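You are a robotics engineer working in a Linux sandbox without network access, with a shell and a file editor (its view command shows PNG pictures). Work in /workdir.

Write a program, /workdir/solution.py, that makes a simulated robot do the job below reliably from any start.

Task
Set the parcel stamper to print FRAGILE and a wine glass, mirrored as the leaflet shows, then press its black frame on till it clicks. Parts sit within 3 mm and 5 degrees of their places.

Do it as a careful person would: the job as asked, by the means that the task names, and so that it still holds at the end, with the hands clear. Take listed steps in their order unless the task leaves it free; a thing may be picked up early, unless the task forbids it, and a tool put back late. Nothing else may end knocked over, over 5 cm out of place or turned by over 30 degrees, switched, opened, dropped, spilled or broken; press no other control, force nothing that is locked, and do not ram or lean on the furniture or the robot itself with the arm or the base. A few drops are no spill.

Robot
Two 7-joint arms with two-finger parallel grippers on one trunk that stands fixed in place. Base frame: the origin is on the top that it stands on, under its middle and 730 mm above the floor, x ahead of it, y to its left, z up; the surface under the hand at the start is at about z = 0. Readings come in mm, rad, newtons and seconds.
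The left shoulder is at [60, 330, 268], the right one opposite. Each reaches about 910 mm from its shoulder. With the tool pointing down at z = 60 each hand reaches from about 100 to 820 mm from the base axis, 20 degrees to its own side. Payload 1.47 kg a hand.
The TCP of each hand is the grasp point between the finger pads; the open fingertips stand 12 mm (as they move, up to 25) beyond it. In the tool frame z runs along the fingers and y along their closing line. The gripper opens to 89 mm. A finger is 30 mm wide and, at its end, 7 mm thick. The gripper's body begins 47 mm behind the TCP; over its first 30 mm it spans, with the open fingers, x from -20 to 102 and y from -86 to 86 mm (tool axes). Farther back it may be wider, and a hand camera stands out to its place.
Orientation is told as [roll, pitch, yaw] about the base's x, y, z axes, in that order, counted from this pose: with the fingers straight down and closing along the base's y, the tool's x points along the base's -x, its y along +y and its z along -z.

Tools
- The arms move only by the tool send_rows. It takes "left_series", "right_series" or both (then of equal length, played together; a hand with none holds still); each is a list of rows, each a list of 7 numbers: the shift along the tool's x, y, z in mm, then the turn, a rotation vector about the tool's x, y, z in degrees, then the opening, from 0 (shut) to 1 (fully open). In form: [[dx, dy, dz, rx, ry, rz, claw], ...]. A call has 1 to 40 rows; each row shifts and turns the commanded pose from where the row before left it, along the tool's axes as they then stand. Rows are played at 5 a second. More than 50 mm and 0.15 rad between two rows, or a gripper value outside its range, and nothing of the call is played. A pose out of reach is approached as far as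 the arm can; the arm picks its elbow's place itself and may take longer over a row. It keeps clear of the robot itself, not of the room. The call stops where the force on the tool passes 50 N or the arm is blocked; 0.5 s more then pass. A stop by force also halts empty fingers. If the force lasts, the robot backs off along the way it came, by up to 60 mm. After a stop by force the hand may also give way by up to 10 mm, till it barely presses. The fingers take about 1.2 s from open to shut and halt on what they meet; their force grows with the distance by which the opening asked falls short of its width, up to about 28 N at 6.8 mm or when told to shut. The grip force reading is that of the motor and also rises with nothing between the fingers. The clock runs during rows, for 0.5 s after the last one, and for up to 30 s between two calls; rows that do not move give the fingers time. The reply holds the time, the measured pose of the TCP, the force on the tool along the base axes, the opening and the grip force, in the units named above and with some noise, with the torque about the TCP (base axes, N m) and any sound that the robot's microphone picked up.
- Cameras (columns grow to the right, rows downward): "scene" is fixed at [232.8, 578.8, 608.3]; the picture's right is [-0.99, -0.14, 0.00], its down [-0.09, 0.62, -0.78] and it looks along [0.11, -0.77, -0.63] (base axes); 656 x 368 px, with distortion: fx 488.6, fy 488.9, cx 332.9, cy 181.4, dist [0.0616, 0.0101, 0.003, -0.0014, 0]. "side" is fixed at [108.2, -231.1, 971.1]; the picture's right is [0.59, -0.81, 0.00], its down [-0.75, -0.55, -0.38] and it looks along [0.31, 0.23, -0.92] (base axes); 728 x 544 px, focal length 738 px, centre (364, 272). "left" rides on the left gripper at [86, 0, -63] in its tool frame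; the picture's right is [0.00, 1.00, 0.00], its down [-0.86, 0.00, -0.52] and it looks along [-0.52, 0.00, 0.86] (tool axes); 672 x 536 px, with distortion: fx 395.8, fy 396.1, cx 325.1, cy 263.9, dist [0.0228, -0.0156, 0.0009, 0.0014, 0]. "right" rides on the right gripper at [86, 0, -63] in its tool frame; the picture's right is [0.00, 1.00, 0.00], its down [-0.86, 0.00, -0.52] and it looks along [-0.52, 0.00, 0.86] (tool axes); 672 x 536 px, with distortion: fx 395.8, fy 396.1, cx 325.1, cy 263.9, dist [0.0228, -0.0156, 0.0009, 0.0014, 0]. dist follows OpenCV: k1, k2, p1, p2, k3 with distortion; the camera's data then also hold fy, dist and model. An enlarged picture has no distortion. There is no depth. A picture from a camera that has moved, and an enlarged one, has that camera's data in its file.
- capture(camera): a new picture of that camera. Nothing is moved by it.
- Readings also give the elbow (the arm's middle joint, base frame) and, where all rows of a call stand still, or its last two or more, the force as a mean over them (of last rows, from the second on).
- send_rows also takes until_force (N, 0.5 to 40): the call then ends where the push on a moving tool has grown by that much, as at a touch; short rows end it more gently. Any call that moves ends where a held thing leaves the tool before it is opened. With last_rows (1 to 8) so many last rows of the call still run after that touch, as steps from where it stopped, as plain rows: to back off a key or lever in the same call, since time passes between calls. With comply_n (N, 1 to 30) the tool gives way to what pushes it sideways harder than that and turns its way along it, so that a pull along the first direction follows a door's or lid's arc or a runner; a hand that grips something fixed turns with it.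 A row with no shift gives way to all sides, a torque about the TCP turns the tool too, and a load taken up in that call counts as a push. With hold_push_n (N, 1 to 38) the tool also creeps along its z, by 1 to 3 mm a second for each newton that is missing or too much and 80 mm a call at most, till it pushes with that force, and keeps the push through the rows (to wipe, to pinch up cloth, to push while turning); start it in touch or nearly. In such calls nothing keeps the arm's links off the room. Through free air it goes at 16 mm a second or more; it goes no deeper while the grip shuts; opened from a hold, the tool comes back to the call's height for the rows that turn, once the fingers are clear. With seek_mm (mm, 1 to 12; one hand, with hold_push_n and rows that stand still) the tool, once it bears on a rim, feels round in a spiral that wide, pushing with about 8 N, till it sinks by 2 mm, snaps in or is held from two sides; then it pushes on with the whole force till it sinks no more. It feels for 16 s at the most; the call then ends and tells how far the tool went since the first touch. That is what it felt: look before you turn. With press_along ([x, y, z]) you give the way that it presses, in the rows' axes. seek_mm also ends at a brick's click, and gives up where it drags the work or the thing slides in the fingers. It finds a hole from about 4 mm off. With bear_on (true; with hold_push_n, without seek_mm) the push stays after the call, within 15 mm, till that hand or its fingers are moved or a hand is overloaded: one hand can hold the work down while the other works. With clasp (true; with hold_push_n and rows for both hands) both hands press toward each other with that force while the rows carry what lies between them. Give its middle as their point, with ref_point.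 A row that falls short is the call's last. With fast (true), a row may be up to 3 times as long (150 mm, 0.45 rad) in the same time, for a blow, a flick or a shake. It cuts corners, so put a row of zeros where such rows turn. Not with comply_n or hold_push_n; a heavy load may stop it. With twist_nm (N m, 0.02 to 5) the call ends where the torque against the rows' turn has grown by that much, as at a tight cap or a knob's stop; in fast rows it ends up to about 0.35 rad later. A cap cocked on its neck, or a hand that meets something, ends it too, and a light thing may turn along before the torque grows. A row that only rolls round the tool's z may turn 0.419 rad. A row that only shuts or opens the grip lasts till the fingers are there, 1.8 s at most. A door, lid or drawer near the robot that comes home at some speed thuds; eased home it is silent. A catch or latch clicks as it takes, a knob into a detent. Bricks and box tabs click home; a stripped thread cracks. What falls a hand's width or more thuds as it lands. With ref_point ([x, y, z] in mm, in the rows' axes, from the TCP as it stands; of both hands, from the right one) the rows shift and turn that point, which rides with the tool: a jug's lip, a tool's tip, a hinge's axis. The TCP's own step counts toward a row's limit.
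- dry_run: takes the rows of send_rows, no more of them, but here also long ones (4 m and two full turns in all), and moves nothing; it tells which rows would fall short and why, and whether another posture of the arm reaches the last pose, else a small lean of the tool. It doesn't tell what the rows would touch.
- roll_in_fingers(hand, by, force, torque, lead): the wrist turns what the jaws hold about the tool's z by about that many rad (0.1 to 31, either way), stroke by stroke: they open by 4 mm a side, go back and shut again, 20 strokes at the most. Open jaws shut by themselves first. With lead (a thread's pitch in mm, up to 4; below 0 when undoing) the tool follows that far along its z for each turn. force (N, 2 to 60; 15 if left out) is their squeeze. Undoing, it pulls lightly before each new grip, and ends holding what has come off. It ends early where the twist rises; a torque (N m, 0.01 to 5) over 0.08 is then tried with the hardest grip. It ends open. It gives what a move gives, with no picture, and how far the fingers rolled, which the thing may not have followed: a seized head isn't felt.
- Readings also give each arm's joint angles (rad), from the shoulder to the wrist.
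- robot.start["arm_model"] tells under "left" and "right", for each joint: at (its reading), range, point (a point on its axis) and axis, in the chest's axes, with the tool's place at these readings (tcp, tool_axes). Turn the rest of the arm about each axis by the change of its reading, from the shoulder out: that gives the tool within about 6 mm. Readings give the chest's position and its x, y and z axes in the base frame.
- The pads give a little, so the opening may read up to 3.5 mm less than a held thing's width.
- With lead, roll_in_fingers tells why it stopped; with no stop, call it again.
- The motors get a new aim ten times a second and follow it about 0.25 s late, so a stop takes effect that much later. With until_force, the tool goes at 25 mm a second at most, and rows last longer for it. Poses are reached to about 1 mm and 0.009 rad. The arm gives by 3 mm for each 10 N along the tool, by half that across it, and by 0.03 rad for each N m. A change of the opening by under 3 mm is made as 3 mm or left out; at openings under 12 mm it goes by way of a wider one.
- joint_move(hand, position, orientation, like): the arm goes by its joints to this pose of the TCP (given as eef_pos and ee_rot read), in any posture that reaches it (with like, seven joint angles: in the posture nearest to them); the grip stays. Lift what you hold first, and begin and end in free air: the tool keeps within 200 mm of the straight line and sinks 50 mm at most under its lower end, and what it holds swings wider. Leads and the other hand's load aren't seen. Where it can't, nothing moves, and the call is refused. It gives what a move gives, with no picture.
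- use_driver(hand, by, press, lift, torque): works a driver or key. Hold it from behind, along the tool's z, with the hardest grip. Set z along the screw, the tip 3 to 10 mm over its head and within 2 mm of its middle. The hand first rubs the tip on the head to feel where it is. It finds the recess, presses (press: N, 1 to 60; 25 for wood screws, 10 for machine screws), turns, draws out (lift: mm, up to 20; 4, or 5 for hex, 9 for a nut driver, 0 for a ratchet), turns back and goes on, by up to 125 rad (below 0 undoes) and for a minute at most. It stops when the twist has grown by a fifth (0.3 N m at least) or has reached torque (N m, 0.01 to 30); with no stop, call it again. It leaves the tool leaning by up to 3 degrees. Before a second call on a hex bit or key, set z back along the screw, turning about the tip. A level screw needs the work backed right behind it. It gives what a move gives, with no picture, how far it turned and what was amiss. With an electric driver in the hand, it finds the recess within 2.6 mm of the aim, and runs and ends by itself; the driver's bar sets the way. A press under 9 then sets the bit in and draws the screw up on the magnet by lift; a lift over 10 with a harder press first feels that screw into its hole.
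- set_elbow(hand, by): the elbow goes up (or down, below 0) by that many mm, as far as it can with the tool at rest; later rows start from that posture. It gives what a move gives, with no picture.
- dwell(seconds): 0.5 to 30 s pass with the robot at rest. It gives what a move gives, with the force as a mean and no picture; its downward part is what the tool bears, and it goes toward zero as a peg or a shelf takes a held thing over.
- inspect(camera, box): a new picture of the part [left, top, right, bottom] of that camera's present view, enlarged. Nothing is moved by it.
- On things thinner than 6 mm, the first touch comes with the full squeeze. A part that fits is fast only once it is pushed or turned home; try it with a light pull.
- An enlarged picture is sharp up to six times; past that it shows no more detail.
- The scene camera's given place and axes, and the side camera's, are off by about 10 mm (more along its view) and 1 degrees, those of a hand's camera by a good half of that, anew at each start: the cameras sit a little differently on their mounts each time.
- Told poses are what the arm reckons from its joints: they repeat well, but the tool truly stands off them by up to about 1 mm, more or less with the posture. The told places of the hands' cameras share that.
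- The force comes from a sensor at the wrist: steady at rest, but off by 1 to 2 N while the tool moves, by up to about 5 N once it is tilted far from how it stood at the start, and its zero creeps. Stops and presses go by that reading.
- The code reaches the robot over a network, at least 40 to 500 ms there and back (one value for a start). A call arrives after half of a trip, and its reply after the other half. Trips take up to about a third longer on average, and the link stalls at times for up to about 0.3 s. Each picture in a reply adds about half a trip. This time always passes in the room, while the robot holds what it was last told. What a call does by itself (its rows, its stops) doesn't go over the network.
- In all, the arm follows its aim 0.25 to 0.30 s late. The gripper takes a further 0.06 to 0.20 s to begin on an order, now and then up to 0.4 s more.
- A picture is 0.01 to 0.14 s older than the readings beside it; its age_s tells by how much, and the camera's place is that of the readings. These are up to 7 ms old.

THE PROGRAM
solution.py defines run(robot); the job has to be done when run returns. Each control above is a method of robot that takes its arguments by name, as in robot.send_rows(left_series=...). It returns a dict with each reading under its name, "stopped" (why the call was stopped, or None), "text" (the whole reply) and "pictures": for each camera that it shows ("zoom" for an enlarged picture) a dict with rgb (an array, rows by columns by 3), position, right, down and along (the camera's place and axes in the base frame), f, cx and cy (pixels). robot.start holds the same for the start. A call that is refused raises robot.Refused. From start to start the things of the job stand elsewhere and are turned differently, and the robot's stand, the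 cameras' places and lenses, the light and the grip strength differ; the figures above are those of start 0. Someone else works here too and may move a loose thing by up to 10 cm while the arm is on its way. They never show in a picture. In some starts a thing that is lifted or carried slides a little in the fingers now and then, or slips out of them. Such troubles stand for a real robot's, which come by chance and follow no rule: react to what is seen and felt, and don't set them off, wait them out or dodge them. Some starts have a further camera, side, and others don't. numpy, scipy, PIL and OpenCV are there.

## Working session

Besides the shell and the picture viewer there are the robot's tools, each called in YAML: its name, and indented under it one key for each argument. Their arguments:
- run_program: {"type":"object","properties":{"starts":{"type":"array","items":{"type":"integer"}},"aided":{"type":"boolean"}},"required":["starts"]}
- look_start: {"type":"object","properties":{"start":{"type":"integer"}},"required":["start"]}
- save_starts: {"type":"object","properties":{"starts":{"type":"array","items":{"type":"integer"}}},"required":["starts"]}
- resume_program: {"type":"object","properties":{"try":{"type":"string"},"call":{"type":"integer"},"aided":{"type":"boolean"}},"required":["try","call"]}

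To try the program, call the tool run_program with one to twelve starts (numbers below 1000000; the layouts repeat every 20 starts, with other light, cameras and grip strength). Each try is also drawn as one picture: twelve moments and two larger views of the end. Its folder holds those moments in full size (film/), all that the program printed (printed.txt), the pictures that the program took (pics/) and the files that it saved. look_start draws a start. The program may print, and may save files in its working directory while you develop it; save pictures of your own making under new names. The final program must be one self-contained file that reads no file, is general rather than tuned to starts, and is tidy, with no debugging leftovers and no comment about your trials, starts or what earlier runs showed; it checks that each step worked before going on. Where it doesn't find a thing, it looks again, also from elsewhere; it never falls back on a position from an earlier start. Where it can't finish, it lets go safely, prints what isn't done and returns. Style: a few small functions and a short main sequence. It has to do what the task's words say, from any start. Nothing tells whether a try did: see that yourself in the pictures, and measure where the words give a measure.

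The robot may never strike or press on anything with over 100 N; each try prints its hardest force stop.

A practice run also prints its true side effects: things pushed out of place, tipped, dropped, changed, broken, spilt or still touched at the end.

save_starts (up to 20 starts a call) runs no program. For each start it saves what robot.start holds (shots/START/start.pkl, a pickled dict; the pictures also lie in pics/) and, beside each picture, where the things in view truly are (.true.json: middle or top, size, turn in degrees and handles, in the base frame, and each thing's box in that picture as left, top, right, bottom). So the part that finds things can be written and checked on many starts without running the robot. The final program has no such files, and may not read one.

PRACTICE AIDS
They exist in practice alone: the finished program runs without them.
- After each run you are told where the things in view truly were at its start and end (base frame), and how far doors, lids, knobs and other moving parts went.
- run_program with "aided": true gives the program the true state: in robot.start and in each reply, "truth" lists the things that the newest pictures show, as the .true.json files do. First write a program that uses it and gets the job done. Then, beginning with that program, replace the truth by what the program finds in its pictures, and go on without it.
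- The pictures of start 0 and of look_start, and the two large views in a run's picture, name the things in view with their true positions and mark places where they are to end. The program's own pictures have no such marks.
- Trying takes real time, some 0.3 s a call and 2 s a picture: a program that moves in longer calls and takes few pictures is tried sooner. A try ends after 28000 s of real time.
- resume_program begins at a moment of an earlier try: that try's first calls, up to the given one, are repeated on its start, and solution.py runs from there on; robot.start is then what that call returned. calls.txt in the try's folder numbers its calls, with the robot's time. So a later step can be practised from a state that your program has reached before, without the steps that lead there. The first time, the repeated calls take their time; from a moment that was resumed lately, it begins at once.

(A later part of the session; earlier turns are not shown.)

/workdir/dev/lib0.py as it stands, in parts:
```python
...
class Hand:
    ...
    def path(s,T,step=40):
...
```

run_program:
  starts: [1005,2009,3012,4019,5007,6011,7014,8017,9001,10002,11003,12004]

```text
start 1005: the program ran to its end; ended at 664 s after 462 calls; force stops 0; side effects: none; picture: runs/029_start1005/film.png
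truly, at the start (base frame, mm): letter f block middle [488.0, 3.0, 21.0], turned 114.0 degrees; letter r block middle [405.0, -557.0, 9.0], turned -71.0 degrees; letter a block middle [431.0, 97.0, 21.0], turned -33.0 degrees; letter g block middle [451.0, -353.0, 21.0], turned -91.0 degrees; letter i block middle [297.0, -170.0, 21.0], turned -55.0 degrees; letter l block middle [305.0, -437.0, 21.0], turned -52.0 degrees; letter e block middle [418.0, 2.0, 21.0], turned -57.0 degrees; wine glass block middle [374.0, -308.0, 21.0], turned 148.0 degrees; retaining frame middle [468.0, -165.0, 12.0], turned -84.0 degrees; letter p block middle [432.0, -410.0, 21.0], turned 94.0 degrees; letter o block middle [302.0, 50.0, 21.0], turned -94.0 degrees; letter t block middle [277.0, -330.0, 21.0], turned -87.0 degrees; orange t-shirt middle [340.0, 341.0, 31.0], its own corners (two of the hem, then the upper outer ends) [[353.0, 307.0, 7.0], [357.0, 334.0, 1.0], [425.0, 399.0, 1.0], [238.0, 313.0, 1.0]], the middle of its top edge [322.0, 385.0, 2.0], 21% lying open; type holder middle [362.0, -180.0, 19.0], turned -90.0 degrees; green work board middle [372.0, -180.0, 9.0], turned -90.0 degrees; leaflet middle [643.0, -163.0, 133.0], turned -92.0 degrees
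truly, at the end (base frame, mm): letter f block middle [361.0, -252.0, 35.0], turned -90.0 degrees; letter r block middle [361.0, -231.0, 35.0], turned -90.0 degrees; letter a block middle [361.0, -210.0, 35.0], turned -90.0 degrees; letter g block middle [361.0, -190.0, 35.0], turned -90.0 degrees; letter i block middle [361.0, -169.0, 35.0], turned 90.0 degrees; letter l block middle [361.0, -148.0, 35.0], turned -90.0 degrees; letter e block middle [361.0, -126.0, 35.0], turned -90.0 degrees; wine glass block middle [361.0, -105.0, 35.0], turned -90.0 degrees; retaining frame middle [361.0, -179.0, 38.0], turned 90.0 degrees; type holder middle [361.0, -179.0, 19.0], turned -90.0 degrees; green work board middle [372.0, -180.0, 9.0], turned -90.0 degrees; letter t block middle [277.0, -330.0, 21.0], turned -87.0 degrees; letter p block middle [432.0, -410.0, 21.0], turned 94.0 degrees; red tape gun middle [251.0, 584.0, 29.0], turned 10.0 degrees; leaflet middle [643.0, -163.0, 133.0], turned -92.0 degrees; letter o block middle [302.0, 50.0, 21.0], turned -94.0 degrees
truly, parts that move: brown carton right wall turns from 90 (shut) to 0 (open) degrees: 2 at the start, 2 to 2 on the way, 2 at the end
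Done: FRAGILE and the wine glass are set, and the frame has clicked.

start 2009: the program ran to its end; ended at 458 s after 374 calls; force stops 0; side effects: none; picture: runs/029_start2009/film.png
truly, at the start (base frame, mm): letter f block middle [374.0, -20.0, 21.0], turned -82.0 degrees; letter r block middle [199.0, -403.0, 9.0], turned 164.0 degrees; letter a block middle [490.0, 82.0, 21.0], turned 77.0 degrees; letter g block middle [501.0, -394.0, 21.0], turned 156.0 degrees; letter i block middle [374.0, 41.0, 21.0], turned 110.0 degrees; letter l block middle [372.0, -416.0, 21.0], turned -52.0 degrees; letter e block middle [442.0, 3.0, 21.0], turned 67.0 degrees; wine glass block middle [495.0, -331.0, 21.0], turned 169.0 degrees; retaining frame middle [462.0, -180.0, 12.0], turned -90.0 degrees; type holder middle [362.0, -180.0, 19.0], turned -90.0 degrees; green work board middle [372.0, -180.0, 9.0], turned -90.0 degrees; leaflet middle [645.0, -179.0, 133.0], turned -90.0 degrees; letter t block middle [277.0, -330.0, 21.0], turned -87.0 degrees; letter p block middle [432.0, -410.0, 21.0], turned 94.0 degrees; letter o block middle [302.0, 50.0, 21.0], turned -94.0 degrees; orange t-shirt middle [340.0, 341.0, 31.0], its own corners (two of the hem, then the upper outer ends) [[353.0, 307.0, 7.0], [357.0, 334.0, 1.0], [425.0, 399.0, 1.0], [238.0, 313.0, 1.0]], the middle of its top edge [322.0, 385.0, 2.0], 21% lying open
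truly, at the end (base frame, mm): letter f block middle [362.0, -252.0, 35.0], turned -90.0 degrees; letter r block middle [362.0, -231.0, 35.0], turned -90.0 degrees; letter a block middle [361.0, -210.0, 35.0], turned -90.0 degrees; letter g block middle [361.0, -190.0, 35.0], turned -90.0 degrees; letter i block middle [361.0, -168.0, 35.0], turned 90.0 degrees; letter l block middle [361.0, -147.0, 35.0], turned -90.0 degrees; letter e block middle [361.0, -126.0, 35.0], turned -90.0 degrees; wine glass block middle [361.0, -105.0, 35.0], turned -90.0 degrees; retaining frame middle [362.0, -179.0, 38.0], turned 90.0 degrees; type holder middle [362.0, -179.0, 19.0], turned -90.0 degrees; green work board middle [372.0, -180.0, 9.0], turned -90.0 degrees; letter t block middle [277.0, -330.0, 21.0], turned -87.0 degrees; letter p block middle [432.0, -410.0, 21.0], turned 94.0 degrees; leaflet middle [645.0, -179.0, 133.0], turned -90.0 degrees; letter o block middle [302.0, 50.0, 21.0], turned -94.0 degrees; orange t-shirt middle [340.0, 341.0, 31.0], its own corners (two of the hem, then the upper outer ends) [[353.0, 307.0, 7.0], [357.0, 334.0, 1.0], [425.0, 399.0, 1.0], [238.0, 313.0, 1.0]], the middle of its top edge [322.0, 385.0, 2.0], 21% lying open
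Done: FRAGILE and the wine glass are set, and the frame has clicked.

start 3012: the program ran to its end; ended at 453 s after 371 calls; force stops 0; side effects: none; picture: runs/029_start3012/film.png
truly, at the start (base frame, mm): letter f block middle [328.0, -91.0, 21.0], turned -124.0 degrees; letter r block middle [346.0, -532.0, 21.0], turned 153.0 degrees; letter a block middle [183.0, 16.0, 21.0], turned 115.0 degrees; letter g block middle [464.0, -248.0, 21.0], turned 0.0 degrees; letter i block middle [260.0, 58.0, 21.0], turned -116.0 degrees; letter l block middle [314.0, -599.0, 9.0], turned 168.0 degrees; letter e block middle [375.0, -52.0, 21.0], turned 92.0 degrees; wine glass block middle [349.0, -374.0, 21.0], turned 111.0 degrees; retaining frame middle [412.0, -230.0, 12.0], turned -90.0 degrees; leaflet middle [595.0, -265.0, 133.0], turned -88.0 degrees; type holder middle [312.0, -230.0, 19.0], turned -90.0 degrees; green work board middle [322.0, -230.0, 9.0], turned -90.0 degrees; letter o block middle [252.0, 0.0, 21.0], turned -94.0 degrees; letter p block middle [382.0, -460.0, 21.0], turned 94.0 degrees; letter t block middle [227.0, -380.0, 21.0], turned -87.0 degrees; orange t-shirt middle [290.0, 291.0, 31.0], its own corners (two of the hem, then the upper outer ends) [[303.0, 257.0, 7.0], [307.0, 284.0, 1.0], [375.0, 349.0, 1.0], [188.0, 263.0, 1.0]], the middle of its top edge [272.0, 335.0, 2.0], 21% lying open
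truly, at the end (base frame, mm): letter f block middle [311.0, -303.0, 35.0], turned -90.0 degrees; letter r block middle [311.0, -281.0, 35.0], turned -90.0 degrees; letter a block middle [311.0, -260.0, 35.0], turned -90.0 degrees; letter g block middle [311.0, -240.0, 35.0], turned -90.0 degrees; letter i block middle [311.0, -218.0, 35.0], turned 90.0 degrees; letter l block middle [311.0, -198.0, 35.0], turned -90.0 degrees; letter e block middle [312.0, -176.0, 35.0], turned -90.0 degrees; wine glass block middle [312.0, -155.0, 35.0], turned -90.0 degrees; retaining frame middle [312.0, -229.0, 38.0], turned 90.0 degrees; type holder middle [312.0, -229.0, 19.0], turned -90.0 degrees; green work board middle [322.0, -230.0, 9.0], turned -90.0 degrees; letter t block middle [227.0, -380.0, 21.0], turned -87.0 degrees; letter p block middle [382.0, -460.0, 21.0], turned 94.0 degrees; leaflet middle [595.0, -265.0, 133.0], turned -88.0 degrees; letter o block middle [252.0, 0.0, 21.0], turned -94.0 degrees; orange t-shirt middle [290.0, 291.0, 31.0], its own corners (two of the hem, then the upper outer ends) [[303.0, 257.0, 7.0], [307.0, 284.0, 1.0], [375.0, 349.0, 1.0], [188.0, 263.0, 1.0]], the middle of its top edge [272.0, 335.0, 2.0], 21% lying open
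Done: FRAGILE and the wine glass are set, and the frame has clicked.

start 4019: the program ran to its end; ended at 483 s after 355 calls; force stops 0; side effects: none; picture: runs/029_start4019/film.png
truly, at the start (base frame, mm): letter f block middle [503.0, 12.0, 21.0], turned 0.0 degrees; letter r block middle [405.0, -465.0, 21.0], turned 164.0 degrees; letter a block middle [299.0, -73.0, 21.0], turned -160.0 degrees; letter g block middle [384.0, -319.0, 21.0], turned 45.0 degrees; letter i block middle [363.0, 238.0, 9.0], turned 92.0 degrees; letter l block middle [302.0, -353.0, 21.0], turned -87.0 degrees; letter e block middle [398.0, -262.0, 21.0], turned 134.0 degrees; wine glass block middle [330.0, 16.0, 21.0], turned -144.0 degrees; retaining frame middle [462.0, -130.0, 12.0], turned -90.0 degrees; letter t block middle [277.0, -280.0, 21.0], turned -87.0 degrees; letter p block middle [432.0, -360.0, 21.0], turned 94.0 degrees; type holder middle [362.0, -130.0, 19.0], turned -90.0 degrees; green work board middle [372.0, -130.0, 9.0], turned -90.0 degrees; letter o block middle [302.0, 100.0, 21.0], turned -94.0 degrees; leaflet middle [638.0, -63.0, 133.0], turned -90.0 degrees; orange t-shirt middle [340.0, 391.0, 31.0], its own corners (two of the hem, then the upper outer ends) [[353.0, 357.0, 7.0], [357.0, 384.0, 1.0], [425.0, 449.0, 1.0], [238.0, 363.0, 1.0]], the middle of its top edge [322.0, 435.0, 2.0], 21% lying open
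truly, at the end (base frame, mm): letter f block middle [362.0, -203.0, 35.0], turned -90.0 degrees; letter r block middle [362.0, -182.0, 35.0], turned -90.0 degrees; letter a block middle [362.0, -161.0, 35.0], turned -90.0 degrees; letter g block middle [362.0, -140.0, 35.0], turned -90.0 degrees; letter i block middle [362.0, -119.0, 35.0], turned -90.0 degrees; letter l block middle [362.0, -98.0, 35.0], turned -90.0 degrees; letter e block middle [362.0, -77.0, 35.0], turned -90.0 degrees; wine glass block middle [361.0, -56.0, 35.0], turned -90.0 degrees; retaining frame middle [362.0, -130.0, 38.0], turned 90.0 degrees; type holder middle [362.0, -130.0, 19.0], turned -90.0 degrees; green work board middle [372.0, -130.0, 9.0], turned -90.0 degrees; letter t block middle [277.0, -280.0, 21.0], turned -87.0 degrees; letter p block middle [432.0, -360.0, 21.0], turned 94.0 degrees; leaflet middle [638.0, -63.0, 133.0], turned -90.0 degrees; orange t-shirt middle [340.0, 391.0, 31.0], its own corners (two of the hem, then the upper outer ends) [[353.0, 357.0, 7.0], [357.0, 384.0, 1.0], [425.0, 449.0, 1.0], [238.0, 363.0, 1.0]], the middle of its top edge [322.0, 435.0, 2.0], 21% lying open; letter o block middle [302.0, 100.0, 21.0], turned -94.0 degrees
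Done: FRAGILE and the wine glass are set, and the frame has clicked.

start 5007: the program ran to its end; ended at 361 s after 304 calls; force stops 0; side effects: none; picture: runs/029_start5007/film.png
truly, at the start (base frame, mm): letter f block middle [444.0, 41.0, 21.0], turned -130.0 degrees; letter r block middle [302.0, -490.0, 18.0], turned 178.0 degrees; letter a block middle [418.0, 187.0, 21.0], turned -84.0 degrees; letter g block middle [406.0, -259.0, 21.0], turned 52.0 degrees; letter i block middle [306.0, -54.0, 21.0], turned 28.0 degrees; letter l block middle [429.0, -423.0, 21.0], turned -126.0 degrees; letter e block middle [337.0, 54.0, 21.0], turned 157.0 degrees; wine glass block middle [354.0, -337.0, 21.0], turned 108.0 degrees; retaining frame middle [472.0, -85.0, 12.0], turned 72.0 degrees; type holder middle [362.0, -130.0, 19.0], turned -90.0 degrees; leaflet middle [643.0, -181.0, 133.0], turned -92.0 degrees; green work board middle [372.0, -130.0, 9.0], turned -90.0 degrees; letter o block middle [302.0, 100.0, 21.0], turned -94.0 degrees; letter t block middle [277.0, -280.0, 21.0], turned -87.0 degrees; letter p block middle [432.0, -360.0, 21.0], turned 94.0 degrees; orange t-shirt middle [340.0, 391.0, 31.0], its own corners (two of the hem, then the upper outer ends) [[353.0, 357.0, 7.0], [357.0, 384.0, 1.0], [425.0, 449.0, 1.0], [238.0, 363.0, 1.0]], the middle of its top edge [322.0, 435.0, 2.0], 21% lying open
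truly, at the end (base frame, mm): letter f block middle [362.0, -204.0, 35.0], turned -90.0 degrees; letter r block middle [362.0, -183.0, 35.0], turned -90.0 degrees; letter a block middle [362.0, -162.0, 35.0], turned -90.0 degrees; letter g block middle [362.0, -141.0, 35.0], turned -90.0 degrees; letter i block middle [362.0, -120.0, 35.0], turned -90.0 degrees; letter l block middle [362.0, -98.0, 35.0], turned -90.0 degrees; letter e block middle [362.0, -77.0, 35.0], turned -90.0 degrees; wine glass block middle [362.0, -56.0, 35.0], turned -90.0 degrees; retaining frame middle [362.0, -130.0, 38.0], turned -90.0 degrees; type holder middle [362.0, -130.0, 19.0], turned -90.0 degrees; green work board middle [372.0, -130.0, 9.0], turned -90.0 degrees; letter t block middle [277.0, -280.0, 21.0], turned -87.0 degrees; letter p block middle [432.0, -360.0, 21.0], turned 94.0 degrees; leaflet middle [643.0, -181.0, 133.0], turned -92.0 degrees; red tape gun middle [251.0, 634.0, 29.0], turned 10.0 degrees; orange t-shirt middle [340.0, 391.0, 31.0], its own corners (two of the hem, then the upper outer ends) [[353.0, 357.0, 7.0], [357.0, 384.0, 1.0], [425.0, 449.0, 1.0], [238.0, 363.0, 1.0]], the middle of its top edge [322.0, 435.0, 2.0], 21% lying open
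Done: FRAGILE and the wine glass are set, and the frame has clicked.

start 6011: the program ran to its end; ended at 413 s after 303 calls; force stops 0; side effects: none; picture: runs/029_start6011/film.png
truly, at the start (base frame, mm): letter f block middle [490.0, -4.0, 21.0], turned -44.0 degrees; letter r block middle [493.0, -428.0, 21.0], turned -11.0 degrees; letter a block middle [425.0, 183.0, 18.0], turned 6.0 degrees; letter g block middle [499.0, -379.0, 21.0], turned -64.0 degrees; letter i block middle [352.0, 148.0, 21.0], turned -18.0 degrees; letter l block middle [433.0, -526.0, 21.0], turned -29.0 degrees; letter e block middle [345.0, 5.0, 21.0], turned -33.0 degrees; wine glass block middle [377.0, -355.0, 21.0], turned -109.0 degrees; retaining frame middle [452.0, -218.0, 12.0], turned -69.0 degrees; type holder middle [362.0, -180.0, 19.0], turned -90.0 degrees; green work board middle [372.0, -180.0, 9.0], turned -90.0 degrees; leaflet middle [643.0, -206.0, 133.0], turned -92.0 degrees; letter o block middle [302.0, 50.0, 21.0], turned -94.0 degrees; letter t block middle [277.0, -330.0, 21.0], turned -87.0 degrees; orange t-shirt middle [340.0, 341.0, 31.0], its own corners (two of the hem, then the upper outer ends) [[353.0, 307.0, 7.0], [357.0, 334.0, 1.0], [425.0, 399.0, 1.0], [238.0, 313.0, 1.0]], the middle of its top edge [322.0, 385.0, 2.0], 21% lying open; letter p block middle [432.0, -410.0, 21.0], turned 94.0 degrees
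truly, at the end (base frame, mm): letter f block middle [362.0, -253.0, 35.0], turned -90.0 degrees; letter r block middle [362.0, -232.0, 35.0], turned -90.0 degrees; letter a block middle [362.0, -212.0, 35.0], turned -90.0 degrees; letter g block middle [362.0, -191.0, 35.0], turned -90.0 degrees; letter i block middle [362.0, -169.0, 35.0], turned -90.0 degrees; letter l block middle [362.0, -149.0, 35.0], turned -90.0 degrees; letter e block middle [362.0, -128.0, 35.0], turned -90.0 degrees; wine glass block middle [362.0, -107.0, 35.0], turned -90.0 degrees; retaining frame middle [362.0, -180.0, 38.0], turned 90.0 degrees; type holder middle [362.0, -180.0, 19.0], turned -90.0 degrees; green work board middle [372.0, -180.0, 9.0], turned -90.0 degrees; letter t block middle [277.0, -330.0, 21.0], turned -87.0 degrees; letter p block middle [432.0, -410.0, 21.0], turned 94.0 degrees; leaflet middle [643.0, -206.0, 133.0], turned -92.0 degrees; letter o block middle [302.0, 50.0, 21.0], turned -94.0 degrees; orange t-shirt middle [340.0, 341.0, 31.0], its own corners (two of the hem, then the upper outer ends) [[353.0, 307.0, 7.0], [357.0, 334.0, 1.0], [425.0, 399.0, 1.0], [238.0, 313.0, 1.0]], the middle of its top edge [322.0, 385.0, 2.0], 21% lying open
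Done: FRAGILE and the wine glass are set, and the frame has clicked.

start 7014: the program ran to its end; ended at 401 s after 306 calls; force stops 0; side effects: none; picture: runs/029_start7014/film.png
truly, at the start (base frame, mm): letter f block middle [470.0, -181.0, 21.0], turned -155.0 degrees; letter r block middle [313.0, -329.0, 21.0], turned -20.0 degrees; letter a block middle [368.0, 102.0, 21.0], turned -76.0 degrees; letter g block middle [462.0, -236.0, 21.0], turned -69.0 degrees; letter i block middle [312.0, 232.0, 18.0], turned 31.0 degrees; letter l block middle [405.0, -437.0, 21.0], turned 166.0 degrees; letter e block middle [334.0, 17.0, 21.0], turned 113.0 degrees; wine glass block middle [488.0, -318.0, 21.0], turned 46.0 degrees; retaining frame middle [456.0, -37.0, 12.0], turned -94.0 degrees; type holder middle [362.0, -130.0, 19.0], turned -90.0 degrees; green work board middle [372.0, -130.0, 9.0], turned -90.0 degrees; leaflet middle [641.0, -203.0, 133.0], turned -93.0 degrees; letter t block middle [277.0, -280.0, 21.0], turned -87.0 degrees; letter p block middle [432.0, -360.0, 21.0], turned 94.0 degrees; letter o block middle [302.0, 100.0, 21.0], turned -94.0 degrees; orange t-shirt middle [340.0, 391.0, 31.0], its own corners (two of the hem, then the upper outer ends) [[353.0, 357.0, 7.0], [357.0, 384.0, 1.0], [425.0, 449.0, 1.0], [238.0, 363.0, 1.0]], the middle of its top edge [322.0, 435.0, 2.0], 21% lying open
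truly, at the end (base frame, mm): letter f block middle [362.0, -202.0, 35.0], turned -90.0 degrees; letter r block middle [362.0, -182.0, 35.0], turned -90.0 degrees; letter a block middle [362.0, -161.0, 35.0], turned -89.0 degrees; letter g block middle [361.0, -140.0, 35.0], turned -90.0 degrees; letter i block middle [361.0, -119.0, 35.0], turned -90.0 degrees; letter l block middle [362.0, -97.0, 35.0], turned -90.0 degrees; letter e block middle [362.0, -76.0, 35.0], turned -90.0 degrees; wine glass block middle [362.0, -56.0, 35.0], turned -91.0 degrees; retaining frame middle [362.0, -129.0, 38.0], turned 90.0 degrees; type holder middle [362.0, -129.0, 19.0], turned -90.0 degrees; green work board middle [372.0, -130.0, 9.0], turned -90.0 degrees; letter t block middle [277.0, -280.0, 21.0], turned -87.0 degrees; letter p block middle [432.0, -360.0, 21.0], turned 94.0 degrees; leaflet middle [641.0, -203.0, 133.0], turned -93.0 degrees; red tape gun middle [251.0, 634.0, 29.0], turned 10.0 degrees; orange t-shirt middle [340.0, 391.0, 31.0], its own corners (two of the hem, then the upper outer ends) [[353.0, 357.0, 7.0], [357.0, 384.0, 1.0], [425.0, 449.0, 1.0], [238.0, 363.0, 1.0]], the middle of its top edge [322.0, 435.0, 2.0], 21% lying open
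Done: FRAGILE and the wine glass are set, and the frame has clicked.

start 8017: the program ran to its end; ended at 510 s after 377 calls; force stops 0; side effects: none; picture: runs/029_start8017/film.png
truly, at the start (base frame, mm): letter f block middle [387.0, -24.0, 21.0], turned -79.0 degrees; letter r block middle [221.0, -415.0, 19.0], turned -101.0 degrees; letter a block middle [307.0, -319.0, 21.0], turned -155.0 degrees; letter g block middle [482.0, -449.0, 21.0], turned -17.0 degrees; letter i block middle [254.0, 40.0, 21.0], turned -14.0 degrees; letter l block middle [270.0, -418.0, 21.0], turned 86.0 degrees; letter e block middle [341.0, -49.0, 21.0], turned -164.0 degrees; wine glass block middle [490.0, -373.0, 21.0], turned -119.0 degrees; retaining frame middle [462.0, -230.0, 12.0], turned -90.0 degrees; letter o block middle [302.0, 0.0, 21.0], turned -94.0 degrees; type holder middle [362.0, -230.0, 19.0], turned -90.0 degrees; orange t-shirt middle [340.0, 291.0, 31.0], its own corners (two of the hem, then the upper outer ends) [[353.0, 257.0, 7.0], [357.0, 284.0, 1.0], [425.0, 349.0, 1.0], [238.0, 263.0, 1.0]], the middle of its top edge [322.0, 335.0, 2.0], 21% lying open; green work board middle [372.0, -230.0, 9.0], turned -90.0 degrees; leaflet middle [637.0, -244.0, 133.0], turned -89.0 degrees; letter t block middle [277.0, -380.0, 21.0], turned -87.0 degrees; letter p block middle [432.0, -460.0, 21.0], turned 94.0 degrees
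truly, at the end (base frame, mm): letter f block middle [362.0, -303.0, 35.0], turned -90.0 degrees; letter r block middle [362.0, -282.0, 35.0], turned -90.0 degrees; letter a block middle [362.0, -260.0, 35.0], turned -91.0 degrees; letter g block middle [362.0, -240.0, 35.0], turned -90.0 degrees; letter i block middle [362.0, -218.0, 35.0], turned 90.0 degrees; letter l block middle [362.0, -197.0, 35.0], turned -90.0 degrees; letter e block middle [362.0, -176.0, 35.0], turned -90.0 degrees; wine glass block middle [362.0, -155.0, 35.0], turned -90.0 degrees; retaining frame middle [362.0, -229.0, 38.0], turned 91.0 degrees; type holder middle [362.0, -229.0, 19.0], turned -90.0 degrees; green work board middle [372.0, -230.0, 9.0], turned -90.0 degrees; letter t block middle [277.0, -380.0, 21.0], turned -87.0 degrees; letter p block middle [432.0, -460.0, 21.0], turned 94.0 degrees; leaflet middle [637.0, -244.0, 133.0], turned -89.0 degrees; red tape gun middle [251.0, 534.0, 29.0], turned 10.0 degrees; letter o block middle [302.0, 0.0, 21.0], turned -94.0 degrees
Done: FRAGILE and the wine glass are set, and the frame has clicked.

start 9001: the program ran to its end; ended at 665 s after 477 calls; force stops 0; side effects: none; picture: runs/029_start9001/film.png
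truly, at the start (base frame, mm): letter f block middle [393.0, 130.0, 21.0], turned -119.0 degrees; letter r block middle [284.0, -290.0, 21.0], turned -107.0 degrees; letter a block middle [273.0, 37.0, 21.0], turned 135.0 degrees; letter g block middle [444.0, -209.0, 21.0], turned 112.0 degrees; letter i block middle [475.0, 170.0, 21.0], turned -53.0 degrees; letter l block middle [293.0, -399.0, 21.0], turned -164.0 degrees; letter e block middle [331.0, 58.0, 21.0], turned -12.0 degrees; wine glass block middle [450.0, -161.0, 21.0], turned 52.0 degrees; retaining frame middle [450.0, -25.0, 12.0], turned -94.0 degrees; letter o block middle [302.0, 150.0, 21.0], turned -94.0 degrees; type holder middle [362.0, -80.0, 19.0], turned -90.0 degrees; green work board middle [372.0, -80.0, 9.0], turned -90.0 degrees; orange t-shirt middle [340.0, 441.0, 31.0], its own corners (two of the hem, then the upper outer ends) [[353.0, 407.0, 7.0], [357.0, 434.0, 1.0], [425.0, 499.0, 1.0], [238.0, 413.0, 1.0]], the middle of its top edge [322.0, 485.0, 2.0], 21% lying open; leaflet middle [646.0, -64.0, 133.0], turned -92.0 degrees; letter t block middle [277.0, -230.0, 21.0], turned -87.0 degrees; letter p block middle [432.0, -310.0, 21.0], turned 94.0 degrees
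truly, at the end (base frame, mm): letter f block middle [362.0, -153.0, 35.0], turned -90.0 degrees; letter r block middle [362.0, -132.0, 35.0], turned -90.0 degrees; letter a block middle [362.0, -111.0, 35.0], turned -90.0 degrees; letter g block middle [362.0, -90.0, 35.0], turned -90.0 degrees; letter i block middle [362.0, -69.0, 35.0], turned -90.0 degrees; letter l block middle [362.0, -48.0, 35.0], turned -90.0 degrees; letter e block middle [362.0, -27.0, 35.0], turned -90.0 degrees; wine glass block middle [361.0, -6.0, 35.0], turned -90.0 degrees; retaining frame middle [362.0, -80.0, 38.0], turned 90.0 degrees; type holder middle [362.0, -80.0, 19.0], turned -90.0 degrees; green work board middle [372.0, -80.0, 9.0], turned -90.0 degrees; letter t block middle [277.0, -230.0, 21.0], turned -87.0 degrees; letter p block middle [432.0, -310.0, 21.0], turned 94.0 degrees; leaflet middle [646.0, -64.0, 133.0], turned -92.0 degrees; orange t-shirt middle [340.0, 441.0, 31.0], its own corners (two of the hem, then the upper outer ends) [[353.0, 407.0, 7.0], [357.0, 434.0, 1.0], [425.0, 499.0, 1.0], [238.0, 413.0, 1.0]], the middle of its top edge [322.0, 485.0, 2.0], 21% lying open; letter o block middle [302.0, 150.0, 21.0], turned -94.0 degrees
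Done: FRAGILE and the wine glass are set, and the frame has clicked.

start 10002: the program ran to its end; ended at 458 s after 301 calls; force stops 0; side effects: none; picture: runs/029_start10002/film.png
truly, at the start (base frame, mm): letter f block middle [423.0, -30.0, 21.0], turned 170.0 degrees; letter r block middle [232.0, -441.0, 21.0], turned 176.0 degrees; letter a block middle [249.0, 88.0, 21.0], turned -108.0 degrees; letter g block middle [422.0, -365.0, 21.0], turned -156.0 degrees; letter i block middle [400.0, 159.0, 21.0], turned 140.0 degrees; letter l block middle [298.0, -229.0, 21.0], turned 133.0 degrees; letter e block middle [412.0, -228.0, 21.0], turned 91.0 degrees; wine glass block middle [492.0, -397.0, 21.0], turned 23.0 degrees; retaining frame middle [462.0, -180.0, 12.0], turned -90.0 degrees; type holder middle [362.0, -180.0, 19.0], turned -90.0 degrees; green work board middle [372.0, -180.0, 9.0], turned -90.0 degrees; letter p block middle [432.0, -410.0, 21.0], turned 94.0 degrees; leaflet middle [636.0, -142.0, 133.0], turned -90.0 degrees; letter t block middle [277.0, -330.0, 21.0], turned -87.0 degrees; letter o block middle [302.0, 50.0, 21.0], turned -94.0 degrees; orange t-shirt middle [340.0, 341.0, 31.0], its own corners (two of the hem, then the upper outer ends) [[353.0, 307.0, 7.0], [357.0, 334.0, 1.0], [425.0, 399.0, 1.0], [238.0, 313.0, 1.0]], the middle of its top edge [322.0, 385.0, 2.0], 21% lying open
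truly, at the end (base frame, mm): letter f block middle [363.0, -254.0, 35.0], turned -90.0 degrees; letter r block middle [362.0, -232.0, 35.0], turned -90.0 degrees; letter a block middle [362.0, -212.0, 35.0], turned -90.0 degrees; letter g block middle [362.0, -191.0, 35.0], turned -90.0 degrees; letter i block middle [362.0, -170.0, 35.0], turned 90.0 degrees; letter l block middle [362.0, -148.0, 35.0], turned -90.0 degrees; letter e block middle [362.0, -127.0, 35.0], turned -90.0 degrees; wine glass block middle [362.0, -107.0, 35.0], turned -89.0 degrees; retaining frame middle [362.0, -180.0, 38.0], turned 90.0 degrees; type holder middle [362.0, -180.0, 19.0], turned -90.0 degrees; green work board middle [372.0, -180.0, 9.0], turned -90.0 degrees; letter t block middle [277.0, -330.0, 21.0], turned -87.0 degrees; letter p block middle [432.0, -410.0, 21.0], turned 94.0 degrees; leaflet middle [636.0, -142.0, 133.0], turned -90.0 degrees; letter o block middle [302.0, 50.0, 21.0], turned -94.0 degrees; orange t-shirt middle [340.0, 341.0, 31.0], its own corners (two of the hem, then the upper outer ends) [[353.0, 307.0, 7.0], [357.0, 334.0, 1.0], [425.0, 399.0, 1.0], [238.0, 313.0, 1.0]], the middle of its top edge [322.0, 385.0, 2.0], 21% lying open
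Done: FRAGILE and the wine glass are set, and the frame has clicked.

start 11003: the program ran to its end; ended at 429 s after 335 calls; force stops 0; side effects: none; picture: runs/029_start11003/film.png
truly, at the start (base frame, mm): letter f block middle [473.0, -288.0, 21.0], turned 78.0 degrees; letter r block middle [506.0, -464.0, 21.0], turned -103.0 degrees; letter a block middle [276.0, 87.0, 21.0], turned 108.0 degrees; letter g block middle [514.0, -337.0, 21.0], turned 175.0 degrees; letter i block middle [287.0, -124.0, 21.0], turned 35.0 degrees; letter l block middle [391.0, -468.0, 21.0], turned -10.0 degrees; letter e block middle [395.0, -28.0, 21.0], turned 86.0 degrees; wine glass block middle [419.0, -416.0, 21.0], turned -43.0 degrees; retaining frame middle [444.0, -166.0, 12.0], turned 87.0 degrees; letter t block middle [277.0, -380.0, 21.0], turned -87.0 degrees; letter p block middle [432.0, -460.0, 21.0], turned 94.0 degrees; type holder middle [362.0, -230.0, 19.0], turned -90.0 degrees; green work board middle [372.0, -230.0, 9.0], turned -90.0 degrees; letter o block middle [302.0, 0.0, 21.0], turned -94.0 degrees; leaflet middle [640.0, -262.0, 133.0], turned -90.0 degrees; orange t-shirt middle [340.0, 291.0, 31.0], its own corners (two of the hem, then the upper outer ends) [[353.0, 257.0, 7.0], [357.0, 284.0, 1.0], [425.0, 349.0, 1.0], [239.0, 263.0, 1.0]], the middle of its top edge [322.0, 335.0, 2.0], 21% lying open
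truly, at the end (base frame, mm): letter f block middle [362.0, -303.0, 35.0], turned -90.0 degrees; letter r block middle [361.0, -282.0, 35.0], turned -91.0 degrees; letter a block middle [362.0, -261.0, 35.0], turned -90.0 degrees; letter g block middle [361.0, -240.0, 35.0], turned -90.0 degrees; letter i block middle [362.0, -219.0, 35.0], turned 90.0 degrees; letter l block middle [361.0, -198.0, 35.0], turned -90.0 degrees; letter e block middle [362.0, -177.0, 35.0], turned -90.0 degrees; wine glass block middle [362.0, -156.0, 35.0], turned -90.0 degrees; retaining frame middle [362.0, -229.0, 38.0], turned -90.0 degrees; type holder middle [362.0, -229.0, 19.0], turned -90.0 degrees; green work board middle [372.0, -230.0, 9.0], turned -90.0 degrees; letter t block middle [277.0, -380.0, 21.0], turned -87.0 degrees; letter p block middle [432.0, -460.0, 21.0], turned 94.0 degrees; leaflet middle [640.0, -262.0, 133.0], turned -90.0 degrees; red tape gun middle [251.0, 534.0, 29.0], turned 10.0 degrees; letter o block middle [302.0, 0.0, 21.0], turned -94.0 degrees
truly, parts that move: brown carton back wall turns from 90 (shut) to 0 (open) degrees: 178 at the start, 178 to 178 on the way, 178 at the end; brown carton back top flap turns from 90 (shut) to 0 (open) degrees: 0 at the start, 0 to 0 on the way, 0 at the end; brown carton back bottom flap turns from 90 (shut) to 0 (open) degrees: 0 at the start, 0 to 0 on the way, 0 at the end
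Done: FRAGILE and the wine glass are set, and the frame has clicked.

start 12004: the program ran to its end; ended at 407 s after 305 calls; force stops 0; side effects: none; picture: runs/029_start12004/film.png
truly, at the start (base frame, mm): letter f block middle [487.0, 20.0, 21.0], turned -145.0 degrees; letter r block middle [413.0, -515.0, 21.0], turned 150.0 degrees; letter a block middle [299.0, -175.0, 21.0], turned 8.0 degrees; letter g block middle [459.0, -363.0, 21.0], turned 148.0 degrees; letter i block middle [268.0, 116.0, 21.0], turned -115.0 degrees; letter l block middle [237.0, -488.0, 21.0], turned 101.0 degrees; letter e block middle [441.0, 33.0, 21.0], turned 43.0 degrees; wine glass block middle [349.0, -391.0, 21.0], turned 102.0 degrees; retaining frame middle [474.0, -166.0, 12.0], turned -99.0 degrees; letter o block middle [302.0, 50.0, 21.0], turned -94.0 degrees; type holder middle [362.0, -180.0, 19.0], turned -90.0 degrees; letter t block middle [277.0, -330.0, 21.0], turned -87.0 degrees; green work board middle [372.0, -180.0, 9.0], turned -90.0 degrees; letter p block middle [432.0, -410.0, 21.0], turned 94.0 degrees; orange t-shirt middle [340.0, 341.0, 31.0], its own corners (two of the hem, then the upper outer ends) [[353.0, 307.0, 7.0], [357.0, 334.0, 1.0], [425.0, 399.0, 1.0], [238.0, 313.0, 1.0]], the middle of its top edge [322.0, 385.0, 2.0], 21% lying open; leaflet middle [638.0, -109.0, 133.0], turned -91.0 degrees
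truly, at the end (base frame, mm): letter f block middle [363.0, -253.0, 35.0], turned -90.0 degrees; letter r block middle [363.0, -232.0, 35.0], turned -90.0 degrees; letter a block middle [362.0, -211.0, 35.0], turned -90.0 degrees; letter g block middle [362.0, -190.0, 35.0], turned -90.0 degrees; letter i block middle [362.0, -169.0, 35.0], turned 90.0 degrees; letter l block middle [362.0, -147.0, 35.0], turned -90.0 degrees; letter e block middle [362.0, -127.0, 35.0], turned -90.0 degrees; wine glass block middle [362.0, -106.0, 35.0], turned -90.0 degrees; retaining frame middle [362.0, -179.0, 38.0], turned 90.0 degrees; type holder middle [362.0, -179.0, 19.0], turned -90.0 degrees; green work board middle [372.0, -180.0, 9.0], turned -90.0 degrees; letter t block middle [277.0, -330.0, 21.0], turned -87.0 degrees; letter p block middle [432.0, -410.0, 21.0], turned 94.0 degrees; leaflet middle [638.0, -109.0, 133.0], turned -91.0 degrees; letter o block middle [302.0, 50.0, 21.0], turned -94.0 degrees; orange t-shirt middle [340.0, 341.0, 31.0], its own corners (two of the hem, then the upper outer ends) [[353.0, 307.0, 7.0], [357.0, 334.0, 1.0], [425.0, 399.0, 1.0], [238.0, 313.0, 1.0]], the middle of its top edge [322.0, 385.0, 2.0], 21% lying open
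Done: FRAGILE and the wine glass are set, and the frame has clicked.
```

```bash
cd /workdir; cp solution.py dev/final_029.py; ls runs/029_start9001 runs/029_start9001/film; sed -n 40,44p runs/029_start9001/calls.txt; ls runs/029_start9001/pics | head -4; cat $(ls runs/029_start9001/pics/*.json | head -1) | cut -c1-500; python3 - <<'E'
import cv2,glob,os,numpy as np
f=lambda d:sorted(glob.glob(d+'/pics/*zoom.png'),key=lambda f:int(os.path.basename(f).split('_')[0]))
a=cv2.imread(f('runs/029_start9001')[-1]); b=cv2.imread(f('runs/029_start9001')[5]); c=cv2.imread(sorted(glob.glob('runs/029_start9001/film/*'))[-1])
r=lambda im:cv2.resize(im,(int(im.shape[1]*520/im.shape[0]),520))
cv2.imwrite('dev/m1.png',np.hstack([r(cv2.rotate(a,cv2.ROTATE_90_COUNTERCLOCKWISE)),r(cv2.rotate(b,cv2.ROTATE_90_COUNTERCLOCKWISE)),r(c)]))
E
```

```text
runs/029_start9001:
calls.txt
film
film.png
pics
printed.txt
solution.py

runs/029_start9001/film:
00_0s.png
01_27s.png
02_63s.png
03_92s.png
04_119s.png
05_149s.png
06_219s.png
07_274s.png
08_350s.png
09_433s.png
10_598s.png
11_665s.png
40 46.8 s send_rows
41 46.9 s inspect
42 47.9 s send_rows
43 48.7 s joint_move
44 49.0 s dry_run
000_left.json
000_left.png
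000_right.json
000_right.png
{"position": [318.5, 225.5, 341.0], "right": [0.0003, 1.0, 0.0005], "down": [0.8563, -0.0005, 0.5165], "along": [0.5165, 0.0003, -0.8563], "f": 395.8, "cx": 325.1, "cy": 263.9, "fy": 396.1, "dist": [0.0228, -0.0156, 0.0009, 0.0014, 0], "model": "radial", "age_s": 0.02}
```

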